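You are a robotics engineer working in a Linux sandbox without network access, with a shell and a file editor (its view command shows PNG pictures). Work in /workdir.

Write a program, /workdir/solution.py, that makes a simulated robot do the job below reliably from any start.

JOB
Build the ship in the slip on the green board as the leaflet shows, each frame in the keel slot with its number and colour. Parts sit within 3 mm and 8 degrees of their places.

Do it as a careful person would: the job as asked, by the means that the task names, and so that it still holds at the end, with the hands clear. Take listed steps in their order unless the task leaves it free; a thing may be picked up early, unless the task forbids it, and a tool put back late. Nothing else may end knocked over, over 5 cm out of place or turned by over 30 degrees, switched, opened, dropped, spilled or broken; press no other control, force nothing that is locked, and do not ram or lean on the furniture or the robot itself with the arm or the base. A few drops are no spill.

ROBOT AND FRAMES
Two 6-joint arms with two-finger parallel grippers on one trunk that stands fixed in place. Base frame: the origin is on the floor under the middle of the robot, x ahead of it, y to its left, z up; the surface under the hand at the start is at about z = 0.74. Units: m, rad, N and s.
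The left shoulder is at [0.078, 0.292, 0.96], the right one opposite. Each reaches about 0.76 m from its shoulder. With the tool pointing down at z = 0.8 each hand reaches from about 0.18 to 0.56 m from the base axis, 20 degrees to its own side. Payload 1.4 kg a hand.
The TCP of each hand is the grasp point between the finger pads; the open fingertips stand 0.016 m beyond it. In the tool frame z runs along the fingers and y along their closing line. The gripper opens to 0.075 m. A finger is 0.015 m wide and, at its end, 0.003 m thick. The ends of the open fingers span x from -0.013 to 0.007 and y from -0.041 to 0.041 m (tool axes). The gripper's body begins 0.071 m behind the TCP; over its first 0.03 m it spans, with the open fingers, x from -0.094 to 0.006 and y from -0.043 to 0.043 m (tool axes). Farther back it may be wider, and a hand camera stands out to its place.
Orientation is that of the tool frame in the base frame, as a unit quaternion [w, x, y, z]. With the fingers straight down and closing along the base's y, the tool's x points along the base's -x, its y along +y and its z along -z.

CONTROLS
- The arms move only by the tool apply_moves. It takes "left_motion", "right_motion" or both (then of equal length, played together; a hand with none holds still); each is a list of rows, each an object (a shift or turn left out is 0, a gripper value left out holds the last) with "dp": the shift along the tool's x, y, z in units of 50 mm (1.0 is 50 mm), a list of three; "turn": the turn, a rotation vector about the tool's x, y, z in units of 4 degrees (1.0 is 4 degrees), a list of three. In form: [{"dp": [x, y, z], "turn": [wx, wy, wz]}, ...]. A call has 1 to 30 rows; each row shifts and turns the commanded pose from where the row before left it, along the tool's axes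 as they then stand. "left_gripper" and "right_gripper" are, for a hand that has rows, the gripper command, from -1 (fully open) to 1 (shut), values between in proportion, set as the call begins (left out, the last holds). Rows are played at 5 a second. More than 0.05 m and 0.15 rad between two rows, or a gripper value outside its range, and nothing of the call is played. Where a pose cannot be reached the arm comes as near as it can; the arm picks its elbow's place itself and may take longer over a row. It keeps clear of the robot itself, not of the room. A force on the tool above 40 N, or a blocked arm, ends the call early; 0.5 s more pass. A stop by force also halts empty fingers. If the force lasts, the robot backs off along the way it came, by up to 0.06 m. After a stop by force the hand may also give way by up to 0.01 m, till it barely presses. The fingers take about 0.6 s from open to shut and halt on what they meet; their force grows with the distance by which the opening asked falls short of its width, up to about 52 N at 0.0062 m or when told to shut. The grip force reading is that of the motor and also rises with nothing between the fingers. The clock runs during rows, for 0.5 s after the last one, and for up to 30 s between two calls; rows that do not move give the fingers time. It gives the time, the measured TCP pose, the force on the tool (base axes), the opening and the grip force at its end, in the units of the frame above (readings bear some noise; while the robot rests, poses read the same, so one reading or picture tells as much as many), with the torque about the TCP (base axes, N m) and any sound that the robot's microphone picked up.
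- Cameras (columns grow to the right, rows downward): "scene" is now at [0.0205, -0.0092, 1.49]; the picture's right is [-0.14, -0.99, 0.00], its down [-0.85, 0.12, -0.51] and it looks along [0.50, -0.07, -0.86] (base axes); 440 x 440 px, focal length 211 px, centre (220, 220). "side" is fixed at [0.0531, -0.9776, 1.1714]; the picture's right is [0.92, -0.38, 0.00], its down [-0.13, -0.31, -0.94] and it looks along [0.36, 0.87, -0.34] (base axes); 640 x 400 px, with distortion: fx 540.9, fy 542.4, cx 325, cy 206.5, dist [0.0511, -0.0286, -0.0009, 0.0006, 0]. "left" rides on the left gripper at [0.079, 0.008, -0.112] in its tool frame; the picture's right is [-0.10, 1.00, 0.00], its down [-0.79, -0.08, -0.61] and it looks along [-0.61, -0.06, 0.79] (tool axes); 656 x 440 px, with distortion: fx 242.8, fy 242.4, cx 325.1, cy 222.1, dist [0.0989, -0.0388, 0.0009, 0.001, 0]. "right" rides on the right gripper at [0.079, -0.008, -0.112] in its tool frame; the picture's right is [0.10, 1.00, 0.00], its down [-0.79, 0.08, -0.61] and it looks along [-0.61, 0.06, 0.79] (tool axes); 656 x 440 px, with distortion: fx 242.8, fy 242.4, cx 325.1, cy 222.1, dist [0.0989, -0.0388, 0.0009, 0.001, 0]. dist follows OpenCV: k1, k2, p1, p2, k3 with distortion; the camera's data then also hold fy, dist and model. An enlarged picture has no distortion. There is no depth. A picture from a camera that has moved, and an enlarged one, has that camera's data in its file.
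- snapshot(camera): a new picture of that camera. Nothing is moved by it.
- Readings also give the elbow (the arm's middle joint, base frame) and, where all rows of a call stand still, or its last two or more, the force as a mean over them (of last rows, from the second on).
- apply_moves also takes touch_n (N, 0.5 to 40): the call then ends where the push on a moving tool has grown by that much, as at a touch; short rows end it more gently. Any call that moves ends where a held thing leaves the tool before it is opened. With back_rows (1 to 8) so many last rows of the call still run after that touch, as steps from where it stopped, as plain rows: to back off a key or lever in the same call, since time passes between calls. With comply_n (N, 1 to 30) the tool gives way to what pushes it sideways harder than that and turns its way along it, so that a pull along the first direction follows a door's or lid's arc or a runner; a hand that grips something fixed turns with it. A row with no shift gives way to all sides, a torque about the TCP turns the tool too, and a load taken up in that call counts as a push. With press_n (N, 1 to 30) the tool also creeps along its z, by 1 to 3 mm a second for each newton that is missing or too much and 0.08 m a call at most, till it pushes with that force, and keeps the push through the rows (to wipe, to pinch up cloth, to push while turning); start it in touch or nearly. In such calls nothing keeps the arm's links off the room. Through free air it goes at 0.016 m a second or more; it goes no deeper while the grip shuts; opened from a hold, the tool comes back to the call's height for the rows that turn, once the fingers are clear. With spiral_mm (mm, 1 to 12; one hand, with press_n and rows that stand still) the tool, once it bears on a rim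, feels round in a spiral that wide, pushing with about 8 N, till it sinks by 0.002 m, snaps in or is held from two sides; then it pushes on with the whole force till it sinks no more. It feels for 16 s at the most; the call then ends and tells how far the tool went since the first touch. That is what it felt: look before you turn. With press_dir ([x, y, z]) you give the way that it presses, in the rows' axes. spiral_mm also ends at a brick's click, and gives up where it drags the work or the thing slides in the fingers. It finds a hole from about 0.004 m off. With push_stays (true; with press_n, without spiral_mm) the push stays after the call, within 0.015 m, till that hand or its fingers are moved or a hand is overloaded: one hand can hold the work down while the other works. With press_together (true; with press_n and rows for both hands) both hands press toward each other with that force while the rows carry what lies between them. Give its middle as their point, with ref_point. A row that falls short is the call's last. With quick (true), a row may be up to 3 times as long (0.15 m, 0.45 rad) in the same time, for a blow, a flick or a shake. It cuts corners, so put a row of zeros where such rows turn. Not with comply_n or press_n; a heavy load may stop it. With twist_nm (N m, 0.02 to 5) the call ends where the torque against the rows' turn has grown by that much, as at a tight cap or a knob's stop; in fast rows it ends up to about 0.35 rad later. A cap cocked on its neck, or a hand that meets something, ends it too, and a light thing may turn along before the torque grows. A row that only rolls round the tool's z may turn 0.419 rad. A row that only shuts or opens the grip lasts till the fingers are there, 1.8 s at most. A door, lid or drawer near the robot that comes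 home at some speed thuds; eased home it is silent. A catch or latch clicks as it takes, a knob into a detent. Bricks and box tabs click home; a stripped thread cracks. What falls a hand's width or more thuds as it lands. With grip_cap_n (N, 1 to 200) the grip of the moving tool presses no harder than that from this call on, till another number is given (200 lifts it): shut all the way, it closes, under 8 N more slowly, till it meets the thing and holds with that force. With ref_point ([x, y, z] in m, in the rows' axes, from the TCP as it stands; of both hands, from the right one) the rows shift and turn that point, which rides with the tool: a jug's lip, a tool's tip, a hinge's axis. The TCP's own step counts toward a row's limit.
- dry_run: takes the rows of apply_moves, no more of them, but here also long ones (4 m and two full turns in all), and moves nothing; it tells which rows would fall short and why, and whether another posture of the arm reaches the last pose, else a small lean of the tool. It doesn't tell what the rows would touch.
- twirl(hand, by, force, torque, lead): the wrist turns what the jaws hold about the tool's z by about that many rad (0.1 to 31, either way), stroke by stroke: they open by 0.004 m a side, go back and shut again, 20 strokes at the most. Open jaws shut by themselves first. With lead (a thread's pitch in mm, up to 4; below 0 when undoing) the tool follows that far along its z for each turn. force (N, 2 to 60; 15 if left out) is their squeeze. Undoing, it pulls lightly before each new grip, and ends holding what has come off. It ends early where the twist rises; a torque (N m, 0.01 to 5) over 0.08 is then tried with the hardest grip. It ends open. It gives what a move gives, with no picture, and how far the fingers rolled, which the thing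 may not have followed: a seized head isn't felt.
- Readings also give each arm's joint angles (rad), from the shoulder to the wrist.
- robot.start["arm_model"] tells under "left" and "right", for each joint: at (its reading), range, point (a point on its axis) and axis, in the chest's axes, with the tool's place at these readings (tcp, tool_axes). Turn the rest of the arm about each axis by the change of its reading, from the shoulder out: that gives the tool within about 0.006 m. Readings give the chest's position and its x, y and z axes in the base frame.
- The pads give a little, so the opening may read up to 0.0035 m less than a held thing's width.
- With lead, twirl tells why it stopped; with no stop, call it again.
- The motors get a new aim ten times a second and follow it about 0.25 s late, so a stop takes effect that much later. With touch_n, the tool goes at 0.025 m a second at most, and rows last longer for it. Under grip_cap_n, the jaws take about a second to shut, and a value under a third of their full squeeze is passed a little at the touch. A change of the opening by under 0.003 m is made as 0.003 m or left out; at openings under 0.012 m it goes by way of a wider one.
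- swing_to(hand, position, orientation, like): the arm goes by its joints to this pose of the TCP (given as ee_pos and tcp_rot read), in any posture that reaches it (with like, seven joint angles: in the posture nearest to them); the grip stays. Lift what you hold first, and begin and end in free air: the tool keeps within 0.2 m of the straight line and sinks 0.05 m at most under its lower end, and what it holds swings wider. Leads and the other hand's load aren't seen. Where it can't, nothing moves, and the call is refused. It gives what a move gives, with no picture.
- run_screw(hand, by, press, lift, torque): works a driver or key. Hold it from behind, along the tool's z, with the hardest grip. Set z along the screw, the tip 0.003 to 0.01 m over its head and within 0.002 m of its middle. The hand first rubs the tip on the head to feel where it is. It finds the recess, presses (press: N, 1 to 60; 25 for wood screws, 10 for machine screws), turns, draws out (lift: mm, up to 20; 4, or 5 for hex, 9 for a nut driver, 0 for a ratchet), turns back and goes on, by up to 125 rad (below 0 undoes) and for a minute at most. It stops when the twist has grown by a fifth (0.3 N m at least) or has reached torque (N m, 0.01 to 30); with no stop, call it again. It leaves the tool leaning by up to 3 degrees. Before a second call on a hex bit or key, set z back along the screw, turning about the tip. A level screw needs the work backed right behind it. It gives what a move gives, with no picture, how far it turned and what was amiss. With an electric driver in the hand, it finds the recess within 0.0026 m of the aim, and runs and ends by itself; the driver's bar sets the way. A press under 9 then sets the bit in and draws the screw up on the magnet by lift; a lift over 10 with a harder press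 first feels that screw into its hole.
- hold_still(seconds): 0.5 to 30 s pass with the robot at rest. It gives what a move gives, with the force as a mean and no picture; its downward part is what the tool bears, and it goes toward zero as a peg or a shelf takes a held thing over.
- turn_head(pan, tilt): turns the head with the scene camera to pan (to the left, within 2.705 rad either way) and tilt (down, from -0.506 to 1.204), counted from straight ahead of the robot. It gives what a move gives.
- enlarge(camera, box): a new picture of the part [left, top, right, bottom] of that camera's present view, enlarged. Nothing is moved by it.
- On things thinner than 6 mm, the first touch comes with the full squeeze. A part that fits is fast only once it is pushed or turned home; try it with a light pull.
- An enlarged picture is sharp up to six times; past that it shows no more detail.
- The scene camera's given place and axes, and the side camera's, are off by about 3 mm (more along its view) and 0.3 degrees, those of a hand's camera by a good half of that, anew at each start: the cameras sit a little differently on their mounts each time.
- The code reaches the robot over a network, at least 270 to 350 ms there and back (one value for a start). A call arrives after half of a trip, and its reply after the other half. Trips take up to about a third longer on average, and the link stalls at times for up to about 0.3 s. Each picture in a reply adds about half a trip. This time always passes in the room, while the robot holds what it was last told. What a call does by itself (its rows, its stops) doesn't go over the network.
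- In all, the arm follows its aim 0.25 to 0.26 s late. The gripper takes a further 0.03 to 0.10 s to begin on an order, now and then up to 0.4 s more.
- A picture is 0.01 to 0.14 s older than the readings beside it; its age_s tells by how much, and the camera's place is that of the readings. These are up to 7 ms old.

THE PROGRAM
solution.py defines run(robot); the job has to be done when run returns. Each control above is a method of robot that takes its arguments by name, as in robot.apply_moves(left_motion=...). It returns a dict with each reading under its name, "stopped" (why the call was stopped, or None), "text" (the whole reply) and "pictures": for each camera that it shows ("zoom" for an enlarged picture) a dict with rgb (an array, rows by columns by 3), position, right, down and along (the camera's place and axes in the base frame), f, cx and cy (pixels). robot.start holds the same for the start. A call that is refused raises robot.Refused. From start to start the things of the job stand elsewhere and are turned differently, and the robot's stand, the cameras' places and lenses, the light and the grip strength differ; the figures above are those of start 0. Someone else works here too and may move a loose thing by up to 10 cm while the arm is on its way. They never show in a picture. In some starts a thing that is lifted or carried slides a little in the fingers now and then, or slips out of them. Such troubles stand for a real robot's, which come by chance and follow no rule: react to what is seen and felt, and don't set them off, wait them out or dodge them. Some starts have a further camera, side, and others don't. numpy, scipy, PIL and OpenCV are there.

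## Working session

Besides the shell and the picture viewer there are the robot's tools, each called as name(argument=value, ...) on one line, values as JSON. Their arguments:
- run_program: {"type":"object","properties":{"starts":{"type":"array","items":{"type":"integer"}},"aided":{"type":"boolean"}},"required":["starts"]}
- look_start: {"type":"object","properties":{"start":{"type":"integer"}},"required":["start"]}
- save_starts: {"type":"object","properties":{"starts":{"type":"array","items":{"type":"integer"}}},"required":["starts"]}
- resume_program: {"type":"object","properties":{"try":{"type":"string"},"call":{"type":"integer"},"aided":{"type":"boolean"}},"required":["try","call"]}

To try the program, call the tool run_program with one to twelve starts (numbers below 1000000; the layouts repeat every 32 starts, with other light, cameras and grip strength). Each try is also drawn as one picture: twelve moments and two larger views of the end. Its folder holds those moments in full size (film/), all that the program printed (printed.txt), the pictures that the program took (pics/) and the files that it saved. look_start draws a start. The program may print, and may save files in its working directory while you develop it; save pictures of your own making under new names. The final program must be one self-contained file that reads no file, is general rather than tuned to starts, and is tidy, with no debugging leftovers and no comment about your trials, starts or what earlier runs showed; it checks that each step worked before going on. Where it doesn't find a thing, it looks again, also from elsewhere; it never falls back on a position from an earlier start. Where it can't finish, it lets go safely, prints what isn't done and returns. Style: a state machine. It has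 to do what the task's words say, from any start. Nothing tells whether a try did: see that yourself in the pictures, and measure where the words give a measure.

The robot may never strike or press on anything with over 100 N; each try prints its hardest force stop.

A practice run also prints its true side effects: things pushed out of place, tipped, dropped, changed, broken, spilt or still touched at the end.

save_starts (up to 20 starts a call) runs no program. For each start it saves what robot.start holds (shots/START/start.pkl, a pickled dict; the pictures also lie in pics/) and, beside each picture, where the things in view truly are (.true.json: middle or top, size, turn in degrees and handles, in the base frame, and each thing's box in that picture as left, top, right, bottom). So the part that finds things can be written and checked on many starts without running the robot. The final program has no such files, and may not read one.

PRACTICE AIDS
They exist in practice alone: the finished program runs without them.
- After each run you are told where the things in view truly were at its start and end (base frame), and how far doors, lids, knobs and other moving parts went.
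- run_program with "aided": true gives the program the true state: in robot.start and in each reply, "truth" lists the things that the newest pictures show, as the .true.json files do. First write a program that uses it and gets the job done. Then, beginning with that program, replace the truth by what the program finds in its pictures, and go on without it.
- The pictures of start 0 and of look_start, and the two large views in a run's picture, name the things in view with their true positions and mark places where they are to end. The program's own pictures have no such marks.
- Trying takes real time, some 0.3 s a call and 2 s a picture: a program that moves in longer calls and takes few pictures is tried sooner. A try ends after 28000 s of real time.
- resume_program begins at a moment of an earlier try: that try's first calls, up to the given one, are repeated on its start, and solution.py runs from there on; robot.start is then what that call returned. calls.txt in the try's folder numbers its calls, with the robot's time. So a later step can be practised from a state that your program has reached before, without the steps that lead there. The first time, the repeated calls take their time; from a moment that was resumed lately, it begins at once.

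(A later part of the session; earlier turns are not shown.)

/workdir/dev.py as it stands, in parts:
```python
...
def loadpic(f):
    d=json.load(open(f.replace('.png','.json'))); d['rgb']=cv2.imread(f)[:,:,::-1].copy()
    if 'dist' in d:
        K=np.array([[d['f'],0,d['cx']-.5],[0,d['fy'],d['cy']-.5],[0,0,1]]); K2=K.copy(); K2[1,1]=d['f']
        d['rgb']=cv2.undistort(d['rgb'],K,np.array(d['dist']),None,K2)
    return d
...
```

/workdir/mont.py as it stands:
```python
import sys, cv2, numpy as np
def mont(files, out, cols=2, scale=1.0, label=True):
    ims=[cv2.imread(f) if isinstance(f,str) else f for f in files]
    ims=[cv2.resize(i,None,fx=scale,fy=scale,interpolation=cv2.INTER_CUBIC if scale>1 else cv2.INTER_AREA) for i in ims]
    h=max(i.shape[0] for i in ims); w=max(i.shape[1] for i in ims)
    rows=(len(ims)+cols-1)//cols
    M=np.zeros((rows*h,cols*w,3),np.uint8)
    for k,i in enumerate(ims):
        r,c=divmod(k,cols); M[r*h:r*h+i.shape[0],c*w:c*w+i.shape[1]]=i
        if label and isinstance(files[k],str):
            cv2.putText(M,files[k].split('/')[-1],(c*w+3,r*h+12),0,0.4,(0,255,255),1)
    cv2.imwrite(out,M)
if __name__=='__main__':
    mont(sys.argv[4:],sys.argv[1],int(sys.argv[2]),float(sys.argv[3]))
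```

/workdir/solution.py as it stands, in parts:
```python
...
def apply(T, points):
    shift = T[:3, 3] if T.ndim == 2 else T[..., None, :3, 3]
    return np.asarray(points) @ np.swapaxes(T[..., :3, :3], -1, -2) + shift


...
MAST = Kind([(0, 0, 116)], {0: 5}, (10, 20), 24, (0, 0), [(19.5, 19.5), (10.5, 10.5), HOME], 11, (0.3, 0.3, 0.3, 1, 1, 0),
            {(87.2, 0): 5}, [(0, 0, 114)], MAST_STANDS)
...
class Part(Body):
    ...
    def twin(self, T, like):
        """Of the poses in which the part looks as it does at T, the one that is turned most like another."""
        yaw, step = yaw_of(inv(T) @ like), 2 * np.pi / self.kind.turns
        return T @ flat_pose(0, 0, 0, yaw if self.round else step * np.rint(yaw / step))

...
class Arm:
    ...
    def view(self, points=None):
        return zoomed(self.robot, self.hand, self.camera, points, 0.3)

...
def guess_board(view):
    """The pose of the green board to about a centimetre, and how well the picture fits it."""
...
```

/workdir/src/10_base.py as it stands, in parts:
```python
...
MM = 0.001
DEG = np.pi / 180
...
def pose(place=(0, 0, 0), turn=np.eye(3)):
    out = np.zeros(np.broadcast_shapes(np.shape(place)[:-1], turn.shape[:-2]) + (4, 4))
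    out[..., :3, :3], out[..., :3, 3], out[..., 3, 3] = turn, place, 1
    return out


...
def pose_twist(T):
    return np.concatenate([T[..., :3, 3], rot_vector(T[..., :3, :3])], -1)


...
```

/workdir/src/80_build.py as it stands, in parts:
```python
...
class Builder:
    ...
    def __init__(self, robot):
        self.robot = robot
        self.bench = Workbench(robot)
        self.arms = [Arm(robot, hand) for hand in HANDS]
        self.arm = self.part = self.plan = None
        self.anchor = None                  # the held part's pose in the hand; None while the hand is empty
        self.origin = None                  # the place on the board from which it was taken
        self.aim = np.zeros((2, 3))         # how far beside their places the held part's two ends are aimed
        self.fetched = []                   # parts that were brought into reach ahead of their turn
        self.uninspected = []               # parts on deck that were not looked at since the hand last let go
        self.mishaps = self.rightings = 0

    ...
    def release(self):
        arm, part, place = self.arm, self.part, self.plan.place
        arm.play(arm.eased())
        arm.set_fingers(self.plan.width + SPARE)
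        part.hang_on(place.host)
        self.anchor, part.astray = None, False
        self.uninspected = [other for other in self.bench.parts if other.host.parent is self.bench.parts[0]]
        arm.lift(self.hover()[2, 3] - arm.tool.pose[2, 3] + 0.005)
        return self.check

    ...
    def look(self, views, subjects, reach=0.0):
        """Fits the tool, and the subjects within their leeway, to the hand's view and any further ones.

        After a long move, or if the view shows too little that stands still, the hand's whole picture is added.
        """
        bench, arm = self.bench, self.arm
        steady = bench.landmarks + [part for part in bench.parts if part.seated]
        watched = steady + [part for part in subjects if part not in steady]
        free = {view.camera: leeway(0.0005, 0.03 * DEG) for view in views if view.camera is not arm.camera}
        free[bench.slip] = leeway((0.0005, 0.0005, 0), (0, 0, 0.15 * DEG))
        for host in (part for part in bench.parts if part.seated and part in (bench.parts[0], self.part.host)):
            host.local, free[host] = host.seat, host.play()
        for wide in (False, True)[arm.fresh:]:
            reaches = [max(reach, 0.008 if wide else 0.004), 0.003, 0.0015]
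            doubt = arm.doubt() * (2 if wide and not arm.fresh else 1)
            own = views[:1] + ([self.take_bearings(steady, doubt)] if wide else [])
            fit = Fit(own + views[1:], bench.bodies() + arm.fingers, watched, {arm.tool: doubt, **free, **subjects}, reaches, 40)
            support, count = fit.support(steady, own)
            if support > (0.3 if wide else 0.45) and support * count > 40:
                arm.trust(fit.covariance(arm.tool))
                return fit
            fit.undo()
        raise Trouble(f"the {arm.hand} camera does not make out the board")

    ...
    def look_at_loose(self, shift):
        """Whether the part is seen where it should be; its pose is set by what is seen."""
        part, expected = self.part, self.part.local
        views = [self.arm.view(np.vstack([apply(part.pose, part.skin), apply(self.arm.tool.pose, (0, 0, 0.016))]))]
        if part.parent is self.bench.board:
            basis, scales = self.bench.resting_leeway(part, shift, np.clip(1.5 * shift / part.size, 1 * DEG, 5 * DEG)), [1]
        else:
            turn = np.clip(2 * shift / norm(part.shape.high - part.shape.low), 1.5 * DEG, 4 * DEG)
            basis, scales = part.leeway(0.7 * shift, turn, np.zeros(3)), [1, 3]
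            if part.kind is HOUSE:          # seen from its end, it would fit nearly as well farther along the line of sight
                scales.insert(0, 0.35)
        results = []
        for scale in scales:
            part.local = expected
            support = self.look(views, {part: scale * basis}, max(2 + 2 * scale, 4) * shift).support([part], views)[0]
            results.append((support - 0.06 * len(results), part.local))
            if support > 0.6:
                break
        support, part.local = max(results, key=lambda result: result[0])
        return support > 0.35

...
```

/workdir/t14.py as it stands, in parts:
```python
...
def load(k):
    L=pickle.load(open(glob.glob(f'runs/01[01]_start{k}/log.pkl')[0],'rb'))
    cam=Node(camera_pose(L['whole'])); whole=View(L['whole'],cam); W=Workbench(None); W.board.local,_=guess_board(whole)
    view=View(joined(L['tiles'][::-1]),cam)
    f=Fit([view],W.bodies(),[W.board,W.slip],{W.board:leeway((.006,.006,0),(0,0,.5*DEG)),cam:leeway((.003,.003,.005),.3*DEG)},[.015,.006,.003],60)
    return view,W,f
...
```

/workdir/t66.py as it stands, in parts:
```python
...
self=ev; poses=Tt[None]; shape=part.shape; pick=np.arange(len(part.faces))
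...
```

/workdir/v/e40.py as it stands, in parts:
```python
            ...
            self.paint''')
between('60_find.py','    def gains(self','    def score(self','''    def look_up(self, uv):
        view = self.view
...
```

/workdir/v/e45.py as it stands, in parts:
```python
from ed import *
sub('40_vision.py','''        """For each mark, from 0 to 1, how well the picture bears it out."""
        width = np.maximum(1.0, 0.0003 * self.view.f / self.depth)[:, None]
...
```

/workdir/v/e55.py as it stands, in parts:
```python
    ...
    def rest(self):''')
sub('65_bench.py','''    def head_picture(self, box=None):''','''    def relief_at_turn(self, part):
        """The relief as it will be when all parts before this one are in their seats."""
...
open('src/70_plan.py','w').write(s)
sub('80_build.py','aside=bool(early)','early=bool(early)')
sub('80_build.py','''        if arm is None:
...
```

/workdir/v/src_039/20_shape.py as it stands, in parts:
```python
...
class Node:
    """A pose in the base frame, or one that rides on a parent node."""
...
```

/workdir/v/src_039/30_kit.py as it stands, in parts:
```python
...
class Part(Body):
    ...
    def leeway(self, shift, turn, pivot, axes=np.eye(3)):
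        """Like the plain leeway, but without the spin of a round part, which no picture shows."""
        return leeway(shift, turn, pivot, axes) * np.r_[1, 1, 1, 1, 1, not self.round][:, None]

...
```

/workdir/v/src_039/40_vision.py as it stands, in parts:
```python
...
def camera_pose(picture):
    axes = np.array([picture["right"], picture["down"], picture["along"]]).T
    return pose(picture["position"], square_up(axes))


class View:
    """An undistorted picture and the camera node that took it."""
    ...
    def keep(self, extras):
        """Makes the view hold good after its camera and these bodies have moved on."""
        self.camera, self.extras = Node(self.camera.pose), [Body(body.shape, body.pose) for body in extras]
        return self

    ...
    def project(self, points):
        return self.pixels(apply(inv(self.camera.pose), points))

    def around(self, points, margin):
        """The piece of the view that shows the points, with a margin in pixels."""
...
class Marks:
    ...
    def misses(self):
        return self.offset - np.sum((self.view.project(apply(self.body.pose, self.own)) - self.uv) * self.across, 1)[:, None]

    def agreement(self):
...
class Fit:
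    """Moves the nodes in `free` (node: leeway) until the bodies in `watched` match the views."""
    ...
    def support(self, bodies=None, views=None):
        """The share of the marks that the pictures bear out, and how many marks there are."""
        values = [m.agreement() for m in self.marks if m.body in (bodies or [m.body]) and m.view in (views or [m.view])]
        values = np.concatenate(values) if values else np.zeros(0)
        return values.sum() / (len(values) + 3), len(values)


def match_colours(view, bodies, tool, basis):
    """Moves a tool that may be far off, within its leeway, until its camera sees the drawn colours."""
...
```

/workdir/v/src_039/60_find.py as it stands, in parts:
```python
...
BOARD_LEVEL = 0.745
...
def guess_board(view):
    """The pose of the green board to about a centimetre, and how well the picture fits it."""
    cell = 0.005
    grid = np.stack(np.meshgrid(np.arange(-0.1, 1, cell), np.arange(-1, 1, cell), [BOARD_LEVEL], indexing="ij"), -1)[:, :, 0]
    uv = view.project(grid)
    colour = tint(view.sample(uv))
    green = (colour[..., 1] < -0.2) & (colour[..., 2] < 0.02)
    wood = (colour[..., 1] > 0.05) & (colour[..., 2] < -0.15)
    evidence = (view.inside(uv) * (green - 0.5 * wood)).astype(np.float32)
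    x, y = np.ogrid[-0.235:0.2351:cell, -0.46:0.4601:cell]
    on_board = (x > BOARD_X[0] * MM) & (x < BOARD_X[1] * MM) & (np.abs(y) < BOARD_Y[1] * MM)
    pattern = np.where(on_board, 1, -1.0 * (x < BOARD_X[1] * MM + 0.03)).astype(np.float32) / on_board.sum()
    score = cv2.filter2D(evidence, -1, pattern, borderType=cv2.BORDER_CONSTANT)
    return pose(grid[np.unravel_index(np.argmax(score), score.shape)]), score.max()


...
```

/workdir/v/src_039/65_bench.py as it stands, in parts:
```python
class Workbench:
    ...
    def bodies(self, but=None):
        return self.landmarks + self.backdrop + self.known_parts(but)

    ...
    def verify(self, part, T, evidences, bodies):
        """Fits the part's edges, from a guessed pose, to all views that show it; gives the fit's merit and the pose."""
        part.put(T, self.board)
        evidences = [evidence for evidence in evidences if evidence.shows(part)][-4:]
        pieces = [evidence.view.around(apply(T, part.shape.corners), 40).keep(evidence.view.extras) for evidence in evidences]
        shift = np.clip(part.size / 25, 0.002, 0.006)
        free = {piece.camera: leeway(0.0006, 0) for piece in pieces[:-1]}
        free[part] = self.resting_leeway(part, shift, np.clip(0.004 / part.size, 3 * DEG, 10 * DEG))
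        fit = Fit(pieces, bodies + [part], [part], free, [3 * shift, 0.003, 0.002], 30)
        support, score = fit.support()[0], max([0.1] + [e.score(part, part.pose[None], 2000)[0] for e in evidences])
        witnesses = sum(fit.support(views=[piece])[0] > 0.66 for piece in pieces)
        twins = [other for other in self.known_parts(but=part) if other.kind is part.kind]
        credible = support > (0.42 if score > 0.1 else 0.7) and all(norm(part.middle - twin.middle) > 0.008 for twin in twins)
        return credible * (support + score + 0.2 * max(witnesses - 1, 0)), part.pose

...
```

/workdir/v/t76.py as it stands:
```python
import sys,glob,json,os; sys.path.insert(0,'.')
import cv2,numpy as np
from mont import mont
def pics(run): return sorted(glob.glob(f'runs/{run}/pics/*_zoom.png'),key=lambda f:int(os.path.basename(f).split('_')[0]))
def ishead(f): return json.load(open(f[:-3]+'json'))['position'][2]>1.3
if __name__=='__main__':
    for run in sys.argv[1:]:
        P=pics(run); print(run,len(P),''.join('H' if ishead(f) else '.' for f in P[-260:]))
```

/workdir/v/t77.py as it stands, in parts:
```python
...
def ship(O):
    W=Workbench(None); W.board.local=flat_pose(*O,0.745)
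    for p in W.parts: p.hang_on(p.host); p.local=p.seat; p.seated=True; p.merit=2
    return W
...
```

View /workdir/v/m.png

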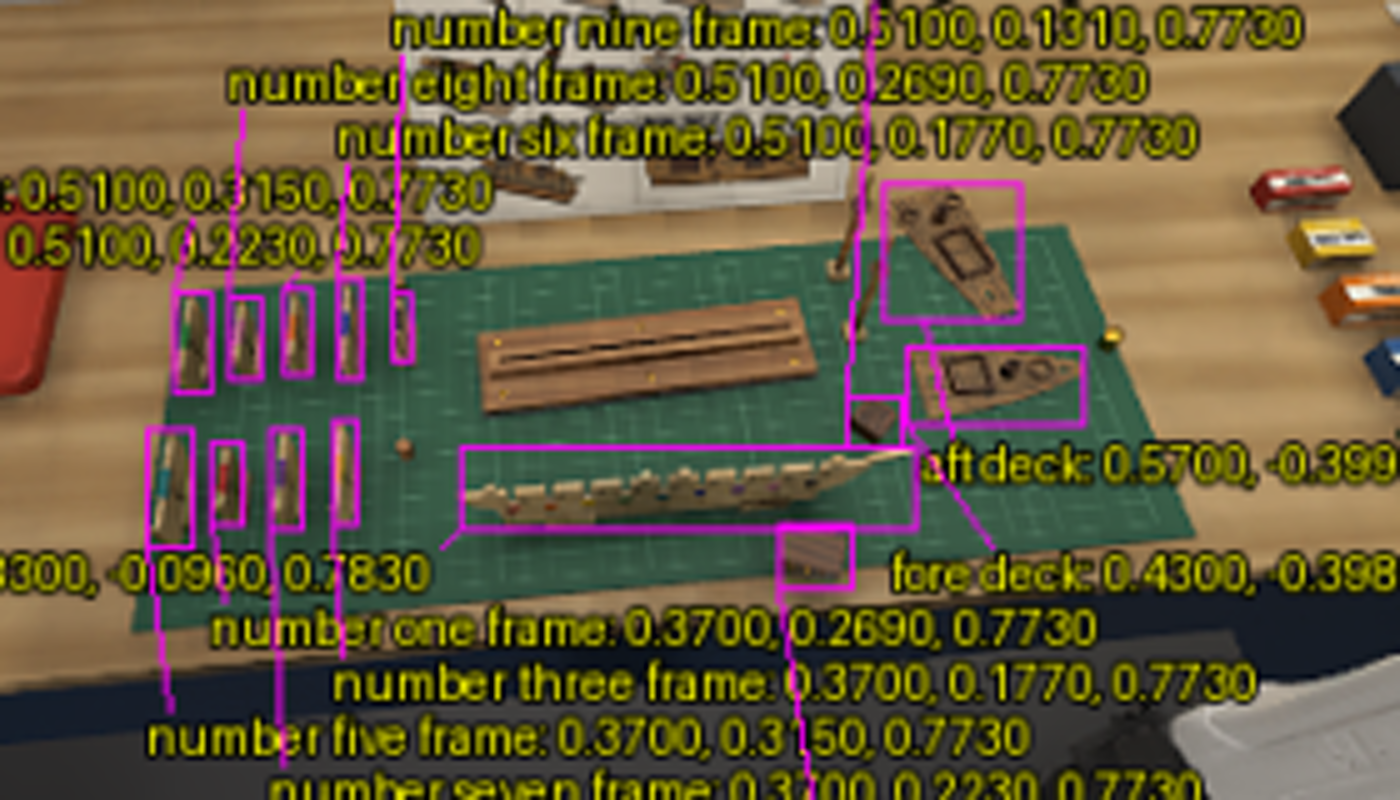

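```bash
cd /workdir && cat > v/t80.py <<'EOF'
import sys; sys.path.insert(0,'.'); sys.path.insert(0,'v')
from t77 import *
run='039_start85'; W=ship((0.52,-0.135)); P=pics(run)
print(' '.join(os.path.basename(f).split('_')[0] for f in P if ishead(f)))
H=[f for f in P if ishead(f)]
cam=Node(camera_pose(loadpic(H[-1]))); V=[View(loadpic(f),cam) for f in H[-2:]]
Fit(V,W.bodies(),[W.board,W.stands],{cam:leeway((0.003,0.003,0.005),0.3*DEG)},[0.015,0.006,0.003],200)
for f in H[9:]:
    n=int(os.path.basename(f).split('_')[0]); v=View(loadpic(f),cam); W.slip.local=pose()
    fit=Fit([v],W.landmarks+W.backdrop+W.parts[:1],[W.board,W.slip],{cam:leeway(0.0002,0.01*DEG),W.slip:leeway((0.003,0.003,0),(0,0,1*DEG))},[0.008,0.003,0.002],60)
    t=pose_twist(W.slip.local); print(n,'%.1f %.1f %.1f'%(t[0]/MM,t[1]/MM,t[5]/DEG),np.round(fit.support([W.slip]),2),end=' ; ')
EOF
OMP_NUM_THREADS=1 python3 v/t80.py
```

```text
007 010 011 012 013 014 015 016 053 057 062 066 069 073 076 431 435 439 442 445 448 452 455 458 461 474 478 482 485 488 491 494 497 680 704 705 706 707 708 709 710
57 0.4 0.1 0.0 [  0.79 286.  ] ; 62 0.3 0.1 0.1 [  0.81 284.  ] ; 66 0.3 0.1 0.1 [  0.81 285.  ] ; 69 0.2 0.1 0.0 [  0.78 285.  ] ; 73 0.3 0.1 -0.0 [  0.74 288.  ] ; 76 0.3 0.1 0.0 [  0.73 287.  ] ; 431 -2.6 1.1 -1.3 [ 0.66 69.  ] ; 435 -3.2 0.9 -1.2 [  0.55 251.  ] ; 439 -3.2 0.9 -1.2 [  0.55 249.  ] ; 442 -3.2 0.9 -1.2 [  0.55 249.  ] ; 445 -3.1 0.9 -1.2 [  0.54 253.  ] ; 448 -3.1 0.9 -1.2 [  0.55 254.  ] ; 452 -3.1 0.9 -1.2 [  0.57 249.  ] ; 455 -3.1 0.9 -1.2 [  0.57 249.  ] ; 458 -3.1 0.9 -1.2 [  0.57 249.  ] ; 461 -3.1 0.9 -1.2 [  0.56 249.  ] ; 474 0.0 0.0 0.0 [0. 0.] ; 478 -3.1 1.2 -1.2 [  0.55 243.  ] ; 482 -3.2 1.2 -1.2 [  0.56 243.  ] ; 485 -3.1 1.2 -1.2 [  0.55 244.  ] ; 488 -3.2 1.1 -1.2 [  0.54 252.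  ] ; 491 -3.1 1.1 -1.2 [  0.54 244.  ] ; 494 -3.1 1.1 -1.2 [  0.55 247.  ] ; 497 -3.1 1.1 -1.2 [  0.53 244.  ] ; 680 -3.1 1.1 -1.2 [  0.54 251.  ] ; 704 -3.1 1.1 -1.2 [  0.53 252.  ] ; 705 -3.1 0.9 -1.2 [  0.51 251.  ] ; 706 -3.1 1.1 -1.1 [  0.52 253.  ] ; 707 -3.2 0.8 -1.3 [  0.51 251.  ] ; 708 -3.1 0.9 -1.2 [  0.52 254.  ] ; 709 -3.1 1.1 -1.1 [  0.51 250.  ] ; 710 -3.2 0.9 -1.3 [  0.52 252.  ] ; 
```

```bash
cd /workdir && cat > v/t81.py <<'EOF'
import sys; sys.path.insert(0,'.'); sys.path.insert(0,'v')
from t77 import *
run='039_start85'; W=ship((0.52,-0.135)); P=pics(run); row=[]
for f in P:
    n=int(os.path.basename(f).split('_')[0]); j=json.load(open(f[:-3]+'json'))
    if not 76<n<431 or ishead(f): continue
    row.append(f"{n}{'W' if j['f']<260 else ''}")
    if j['f']>260: continue
    d=loadpic(f); tool=Node(camera_pose(d)); v=View(d,Node(pose(),tool)); W.slip.local=pose(); B=W.landmarks+W.backdrop+W.parts[:1]
    match_colours(v,B,tool,leeway(0.012,3*DEG))
    Fit([v],B,[W.board,W.stands],{tool:leeway(0.004,1*DEG)},[0.01,0.004,0.002],100)
    fit=Fit([v],B,W.landmarks,{tool:leeway(0.001,.2*DEG),W.slip:leeway((0.003,0.003,0),(0,0,1*DEG))},[0.008,0.003,0.002],60)
    t=pose_twist(W.slip.local); print(n,np.round(j['position'],2),'%.1f %.1f %.1f'%(t[0]/MM,t[1]/MM,t[5]/DEG),np.round(fit.support([W.slip]),2),np.round(fit.support([W.board]),2))
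print(' '.join(row))
EOF
OMP_NUM_THREADS=1 python3 v/t81.py
```

```text
85 [0.21 0.08 1.06] -0.1 0.1 0.1 [  0.48 301.  ] [  0.67 381.  ]
88 [0.27 0.2  1.03] -0.2 0.4 0.0 [  0.6 264. ] [  0.62 395.  ]
90 [ 0.24 -0.11  1.  ] 0.5 0.3 0.0 [  0.76 366.  ] [  0.77 358.  ]
94 [0.26 0.22 0.88] 0.9 -1.0 -0.1 [  0.83 202.  ] [  0.62 372.  ]
105 [ 0.36 -0.01  0.93] -0.0 -0.0 0.0 [  0.69 285.  ] [  0.65 253.  ]
129 [0.4  0.18 0.88] 0.2 -0.0 0.0 [  0.73 101.  ] [  0.71 293.  ]
138 [ 0.36 -0.04  0.93] -0.0 0.0 0.0 [  0.7 315. ] [  0.67 255.  ]
169 [0.26 0.13 0.86] 0.5 -0.2 -0.1 [  0.78 245.  ] [  0.66 406.  ]
178 [ 0.36 -0.07  0.92] -0.1 -0.1 -0.0 [  0.64 261.  ] [  0.52 158.  ]
201 [0.4  0.27 0.86] -0.1 -0.0 0.0 [0. 4.] [  0.13 236.  ]
210 [ 0.35 -0.1   0.92] -0.0 0.0 -0.0 [  0.61 281.  ] [  0.52 192.  ]
235 [0.25 0.27 0.85] 3.0 -2.8 -1.2 [ 0.49 89.  ] [  0.14 258.  ]
245 [ 0.35 -0.13  0.9 ] -0.5 0.3 0.2 [  0.53 211.  ] [  0.41 152.  ]
271 [0.4  0.11 0.83] 3.9 -3.0 -0.8 [  0.27 109.  ] [  0.24 253.  ]
281 [ 0.36 -0.18  0.88] -0.4 0.3 -0.1 [  0.5 154. ] [  0.34 117.  ]
303 [0.26 0.16 0.85] 0.6 -0.2 -0.0 [  0.81 149.  ] [  0.71 367.  ]
312 [ 0.36 -0.2   0.9 ] -0.1 0.3 -0.2 [  0.5 235. ] [  0.55 170.  ]
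333 [0.42 0.23 0.9 ] 3.0 3.2 0.8 [ 0.76 54.  ] [  0.32 299.  ]
343 [0.28 0.13 0.88] 0.4 -0.1 -0.0 [  0.74 270.  ] [  0.75 462.  ]
362 [0.27 0.12 0.86] 0.7 -0.1 0.1 [  0.69 220.  ] [  0.75 399.  ]
370 [ 0.36 -0.24  0.91] 0.1 0.3 -0.1 [  0.56 294.  ] [  0.69 215.  ]
388 [0.41 0.07 0.84] -0.4 0.1 -0.2 [  0.61 128.  ] [  0.82 246.  ]
397 [ 0.36 -0.26  0.89] 0.4 0.1 -0.5 [  0.4 178. ] [  0.65 165.  ]
410 [ 0.36 -0.26  0.86] -5.5 1.3 -2.2 [  0.58 289.  ] [  0.69 266.  ]
423 [ 0.49 -0.38  0.86] -0.9 0.9 -0.2 [0.03 8.  ] [  0.22 320.  ]
81 85W 88W 90W 93 94W 96 101 103 105W 107 110 112 114 117 119 121 126 128 129W 132 135 137 138W 141 143 145 148 150 152 154 157 159 161 165 168 169W 171 174 177 178W 180 182 184 187 189 191 193 198 200 201W 203 207 209 210W 212 214 217 219 221 223 225 227 232 234 235W 237 242 244 245W 247 249 252 254 256 258 260 262 266 270 271W 273 278 280 281W 283 285 287 290 292 294 296 300 302 303W 305 309 311 312W 314 316 318 321 323 325 329 332 333W 335 340 342 343W 345 347 349 351 353 358 361 362W 364 367 369 370W 373 375 377 379 381 385 387 388W 390 394 396 397W 399 401 403 406 409 410W 412 414 416 420 422 423W 425 430
```

```bash
cd /workdir && python3 mont.py v/m.png 3 0.72 $(for n in 397 399 401 403 406 409 410 412 416; do echo runs/039_start85/pics/${n}_zoom.png; done); python3 - <<'EOF'
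import json,numpy as np
for n in (397,399,401,403,406,409,410,412,414,416,420):
    j=json.load(open(f'/workdir/runs/039_start85/pics/{n}_zoom.json')); print(n,np.round(j['position'],4),np.round(j['along'],3))
EOF
```

```text
397 [ 0.3646 -0.264   0.8901] [ 0.995  0.067 -0.074]
399 [ 0.3585 -0.2656  0.8712] [ 0.997  0.066 -0.038]
401 [ 0.3595 -0.2653  0.857 ] [ 0.997  0.067 -0.043]
403 [ 0.3662 -0.2647  0.8531] [ 0.998  0.065 -0.018]
406 [ 0.3686 -0.2641  0.854 ] [ 0.994  0.057 -0.088]
409 [ 0.36   -0.2643  0.8567] [ 0.99   0.065 -0.125]
410 [ 0.36   -0.2643  0.8567] [ 0.99   0.065 -0.125]
412 [ 0.3572 -0.2582  0.8314] [ 0.998  0.033 -0.06 ]
414 [ 0.3546 -0.2587  0.8239] [ 0.999  0.037 -0.017]
416 [ 0.3533 -0.2591  0.8193] [0.999 0.042 0.012]
420 [ 0.351  -0.2607  0.8592] [0.999 0.041 0.003]
```

View /workdir/v/m.png

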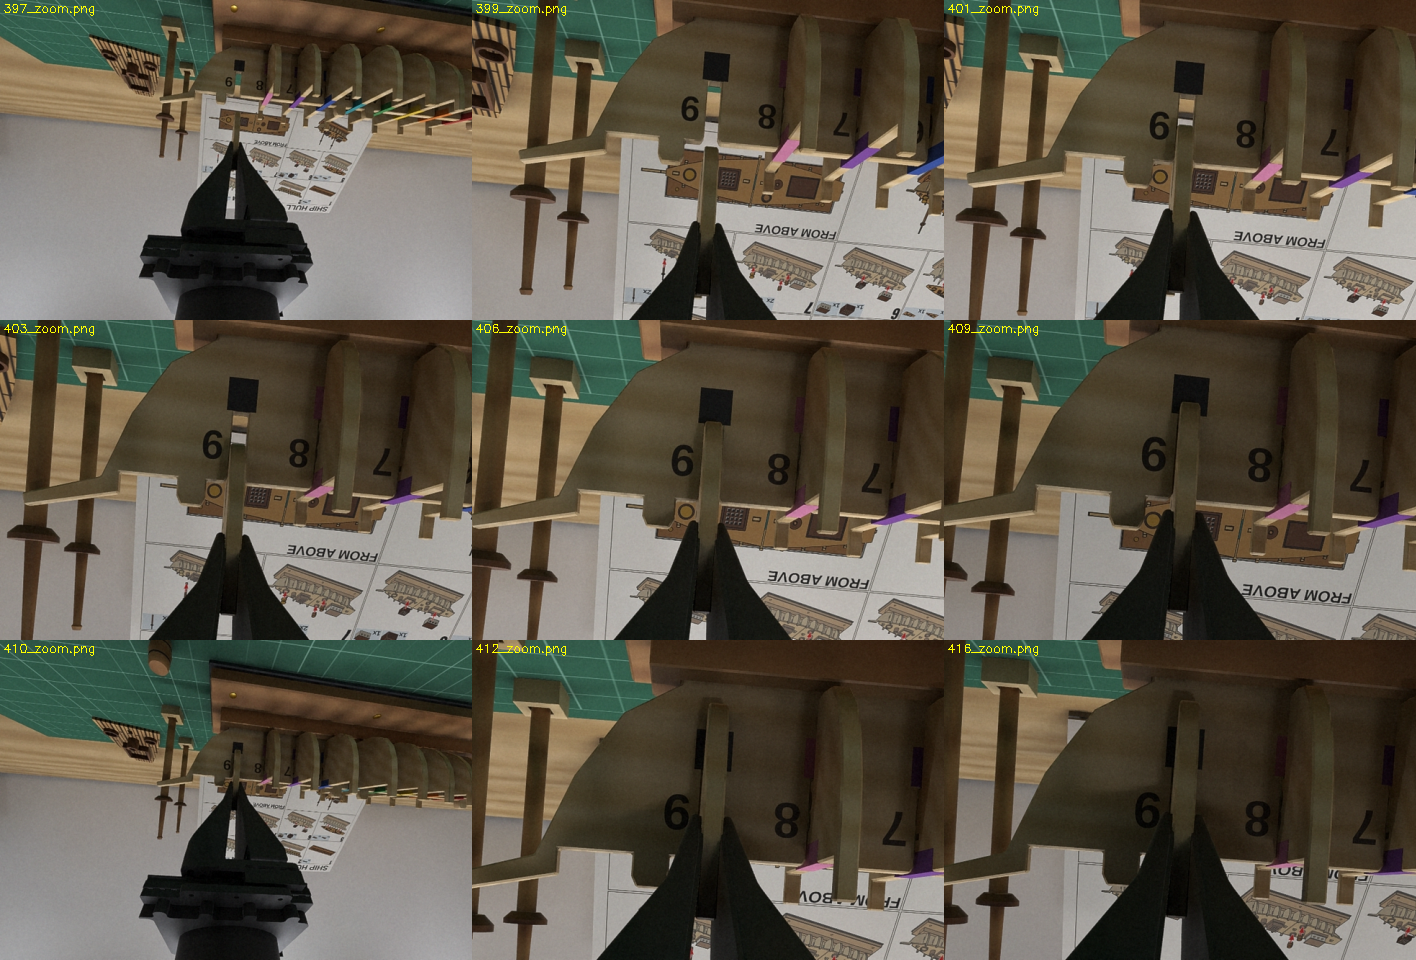

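```bash
cd /workdir && cat > v/e56.py <<'EOF'
import sys; sys.path.insert(0,'.'); from ed import *
sub('80_build.py','''        self.uninspected = [other for other in self.bench.parts if other.host.parent is self.bench.parts[0]]
''','''        on_deck = [other for other in self.bench.parts if other.host.parent is self.bench.parts[0]]
        self.uninspected = [other for other in on_deck if other is not part or part.kind is MAST]
''')
sub('80_build.py','''# parts on deck that were not looked at since the hand last let go''','''# parts on deck that may have been disturbed since they were last seen''')
sub('80_build.py','''            fit = Fit(own + views[1:], bench.bodies() + arm.fingers, watched, {arm.tool: doubt, **free, **subjects}, reaches, 40)
''','''            nodes = {arm.tool: doubt, **free, **subjects}
            fit = Fit(own + views[1:], bench.bodies() + arm.fingers, watched, nodes, reaches, 40)
''')
sub('80_build.py','''# seen from its end, it would fit nearly as well farther along the line of sight''','''# seen from its end, it fits nearly as well farther along the line of sight''')
sub('40_vision.py','''        return self.offset - np.sum((self.view.project(apply(self.body.pose, self.own)) - self.uv) * self.across, 1)[:, None]
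''','''        moved = self.view.project(apply(self.body.pose, self.own)) - self.uv
        return self.offset - np.sum(moved * self.across, 1)[:, None]
''')
sub('60_find.py','''    grid = np.stack(np.meshgrid(np.arange(-0.1, 1, cell), np.arange(-1, 1, cell), [BOARD_LEVEL], indexing="ij"), -1)[:, :, 0]
''','''    xs, ys = np.meshgrid(np.arange(-0.1, 1, cell), np.arange(-1, 1, cell), indexing="ij")
    grid = np.dstack([xs, ys, np.full(xs.shape, BOARD_LEVEL)])
''')
sub('65_bench.py','''        pieces = [evidence.view.around(apply(T, part.shape.corners), 40).keep(evidence.view.extras) for evidence in evidences]
''','''        pieces = [e.view.around(apply(T, part.shape.corners), 40).keep(e.view.extras) for e in evidences]
''')
sub('65_bench.py','''        credible = support > (0.42 if score > 0.1 else 0.7) and all(norm(part.middle - twin.middle) > 0.008 for twin in twins)
''','''        apart = all(norm(part.middle - twin.middle) > 0.008 for twin in twins)
        credible = apart and support > (0.42 if score > 0.1 else 0.7)
''')
EOF
python3 v/e56.py && ./build.sh && diff v/solution_039.py solution.py; cat t67.py | head -30; OMP_NUM_THREADS=1 timeout 300 python3 t67.py 0 7 | tail -5
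```

```text
2259 solution.py
827c827,828
<         return self.offset - np.sum((self.view.project(apply(self.body.pose, self.own)) - self.uv) * self.across, 1)[:, None]
---
>         moved = self.view.project(apply(self.body.pose, self.own)) - self.uv
>         return self.offset - np.sum(moved * self.across, 1)[:, None]
1311c1312,1313
<     grid = np.stack(np.meshgrid(np.arange(-0.1, 1, cell), np.arange(-1, 1, cell), [BOARD_LEVEL], indexing="ij"), -1)[:, :, 0]
---
>     xs, ys = np.meshgrid(np.arange(-0.1, 1, cell), np.arange(-1, 1, cell), indexing="ij")
>     grid = np.dstack([xs, ys, np.full(xs.shape, BOARD_LEVEL)])
1564c1566
<         pieces = [evidence.view.around(apply(T, part.shape.corners), 40).keep(evidence.view.extras) for evidence in evidences]
---
>         pieces = [e.view.around(apply(T, part.shape.corners), 40).keep(e.view.extras) for e in evidences]
1572c1574,1575
<         credible = support > (0.42 if score > 0.1 else 0.7) and all(norm(part.middle - twin.middle) > 0.008 for twin in twins)
---
>         apart = all(norm(part.middle - twin.middle) > 0.008 for twin in twins)
>         credible = apart and support > (0.42 if score > 0.1 else 0.7)
1779c1782
<         self.uninspected = []               # parts on deck that were not looked at since the hand last let go
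---
>         self.uninspected = []               # parts on deck that may have been disturbed since they were last seen
1963c1966,1967
<         self.uninspected = [other for other in self.bench.parts if other.host.parent is self.bench.parts[0]]
---
>         on_deck = [other for other in self.bench.parts if other.host.parent is self.bench.parts[0]]
>         self.uninspected = [other for other in on_deck if other is not part or part.kind is MAST]
2172c2176,2177
<             fit = Fit(own + views[1:], bench.bodies() + arm.fingers, watched, {arm.tool: doubt, **free, **subjects}, reaches, 40)
---
>             nodes = {arm.tool: doubt, **free, **subjects}
>             fit = Fit(own + views[1:], bench.bodies() + arm.fingers, watched, nodes, reaches, 40)
2202c2207
<             if part.kind is HOUSE:          # seen from its end, it would fit nearly as well farther along the line of sight
---
>             if part.kind is HOUSE:          # seen from its end, it fits nearly as well farther along the line of sight
# finder regression on the first overview of the latest run of each layout
from t49 import *
NUM='one two three four five six seven eight nine'.split()
NAMES={'keel':'plywood keel','aft deck':'aft deck','fore deck':'fore deck','deckhouse':'white deckhouse','grating':'cargo grating','capstan':'brass capstan',**{f'frame {i+1}':f'number {n} frame' for i,n in enumerate(NUM)}}
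def first_view(k):
    SS=None
    for r in sorted((r for n in (k,k+32) for r in glob.glob(f'runs/*_start{n}') if os.path.exists(r+'/states.pkl')),reverse=True):
        run=os.path.basename(r); SS=states(run)
        if SS and SS[0]['state']=='prepare' and SS[0]['calls']==0 and len(SS)>2 and SS[1]['state']=='survey': break
    if SS is None:
        exec(re.search(r'def load\(.*?(?=\nif )',open('t14.py').read(),re.S)[0],globals())
        view,W,f=load(k); return 'old',W,view
    a,b=SS[1:3]; pm=picmap(run)
    tiles=[p for p in (loadpic(pm[n]) for n in range(a['calls']+1,b['calls']+1) if n in pm) if p['f']>900]
    W=Workbench(None); W.board.local=spose(b,'board'); W.head=Node(b['head'])
    return run,W,View(joined(tiles),W.head)
if __name__=='__main__':
  for k in map(int,sys.argv[1:]):
    t0=time.time(); run,W,view=first_view(k); out=[]
    tr={t['name']:t for f in glob.glob(f'shots/{k}/pics/*.true.json') for t in json.load(open(f))['things']}
    W.survey(view)
    off=W.parts[0].middle-tr['plywood keel']['centre']
    for p in W.parts:
        m=p.merit; t=tr.get(NAMES.get(p.name)); err=norm(p.middle-t['centre']-off)*1000 if t else 0
        if (m<1.3 and not (p.stubby and m>1.18)) or err>3.5 or tilt_of(p.pose)>.1 or p.name=='deckhouse': out.append(f"{p.name}:{m:.2f}"+(f'({err:.0f}mm)' if err>3.5 and m else '')+(f' tilt{tilt_of(p.pose)/DEG:.0f}' if tilt_of(p.pose)>.1 else '')+';')
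    print(k,run,f'{time.time()-t0:.0f}s',' '.join(out),flush=True)Traceback (most recent call last):
  File "/workdir/t67.py", line 25, in <module>
    if (m<1.3 and not (p.stubby and m>1.18)) or err>3.5 or tilt_of(p.pose)>.1 or p.name=='deckhouse': out.append(f"{p.name}:{m:.2f}"+(f'({err:.0f}mm)' if err>3.5 and m else '')+(f' tilt{tilt_of(p.pose)/DEG:.0f}' if tilt_of(p.pose)>.1 else '')+';')
                                                           ^^^^^^^
NameError: name 'tilt_of' is not defined
```

```bash
cd /workdir && echo "def tilt_of(T): return np.arccos(np.clip(T[2, 2], -1, 1))" >> dev.py; OMP_NUM_THREADS=1 timeout 300 python3 t67.py 0 | tail -5; python3 - <<'EOF'
from dev import *
d=loadpic('runs/039_start85/pics/007_zoom.png'); print(guess_board(View(d,Node(camera_pose(d)))))
EOF
rm -rf v/src_041; cp -r src v/src_041; cp solution.py v/solution_041.py
```

```text
0 old 16s aft deck:1.23; deckhouse:1.50;
(array([[ 1.  ,  0.  ,  0.  ,  0.52],
       [ 0.  ,  1.  ,  0.  , -0.14],
       [ 0.  ,  0.  ,  1.  ,  0.74],
       [ 0.  ,  0.  ,  0.  ,  1.  ]]), np.float32(0.69098884))
```

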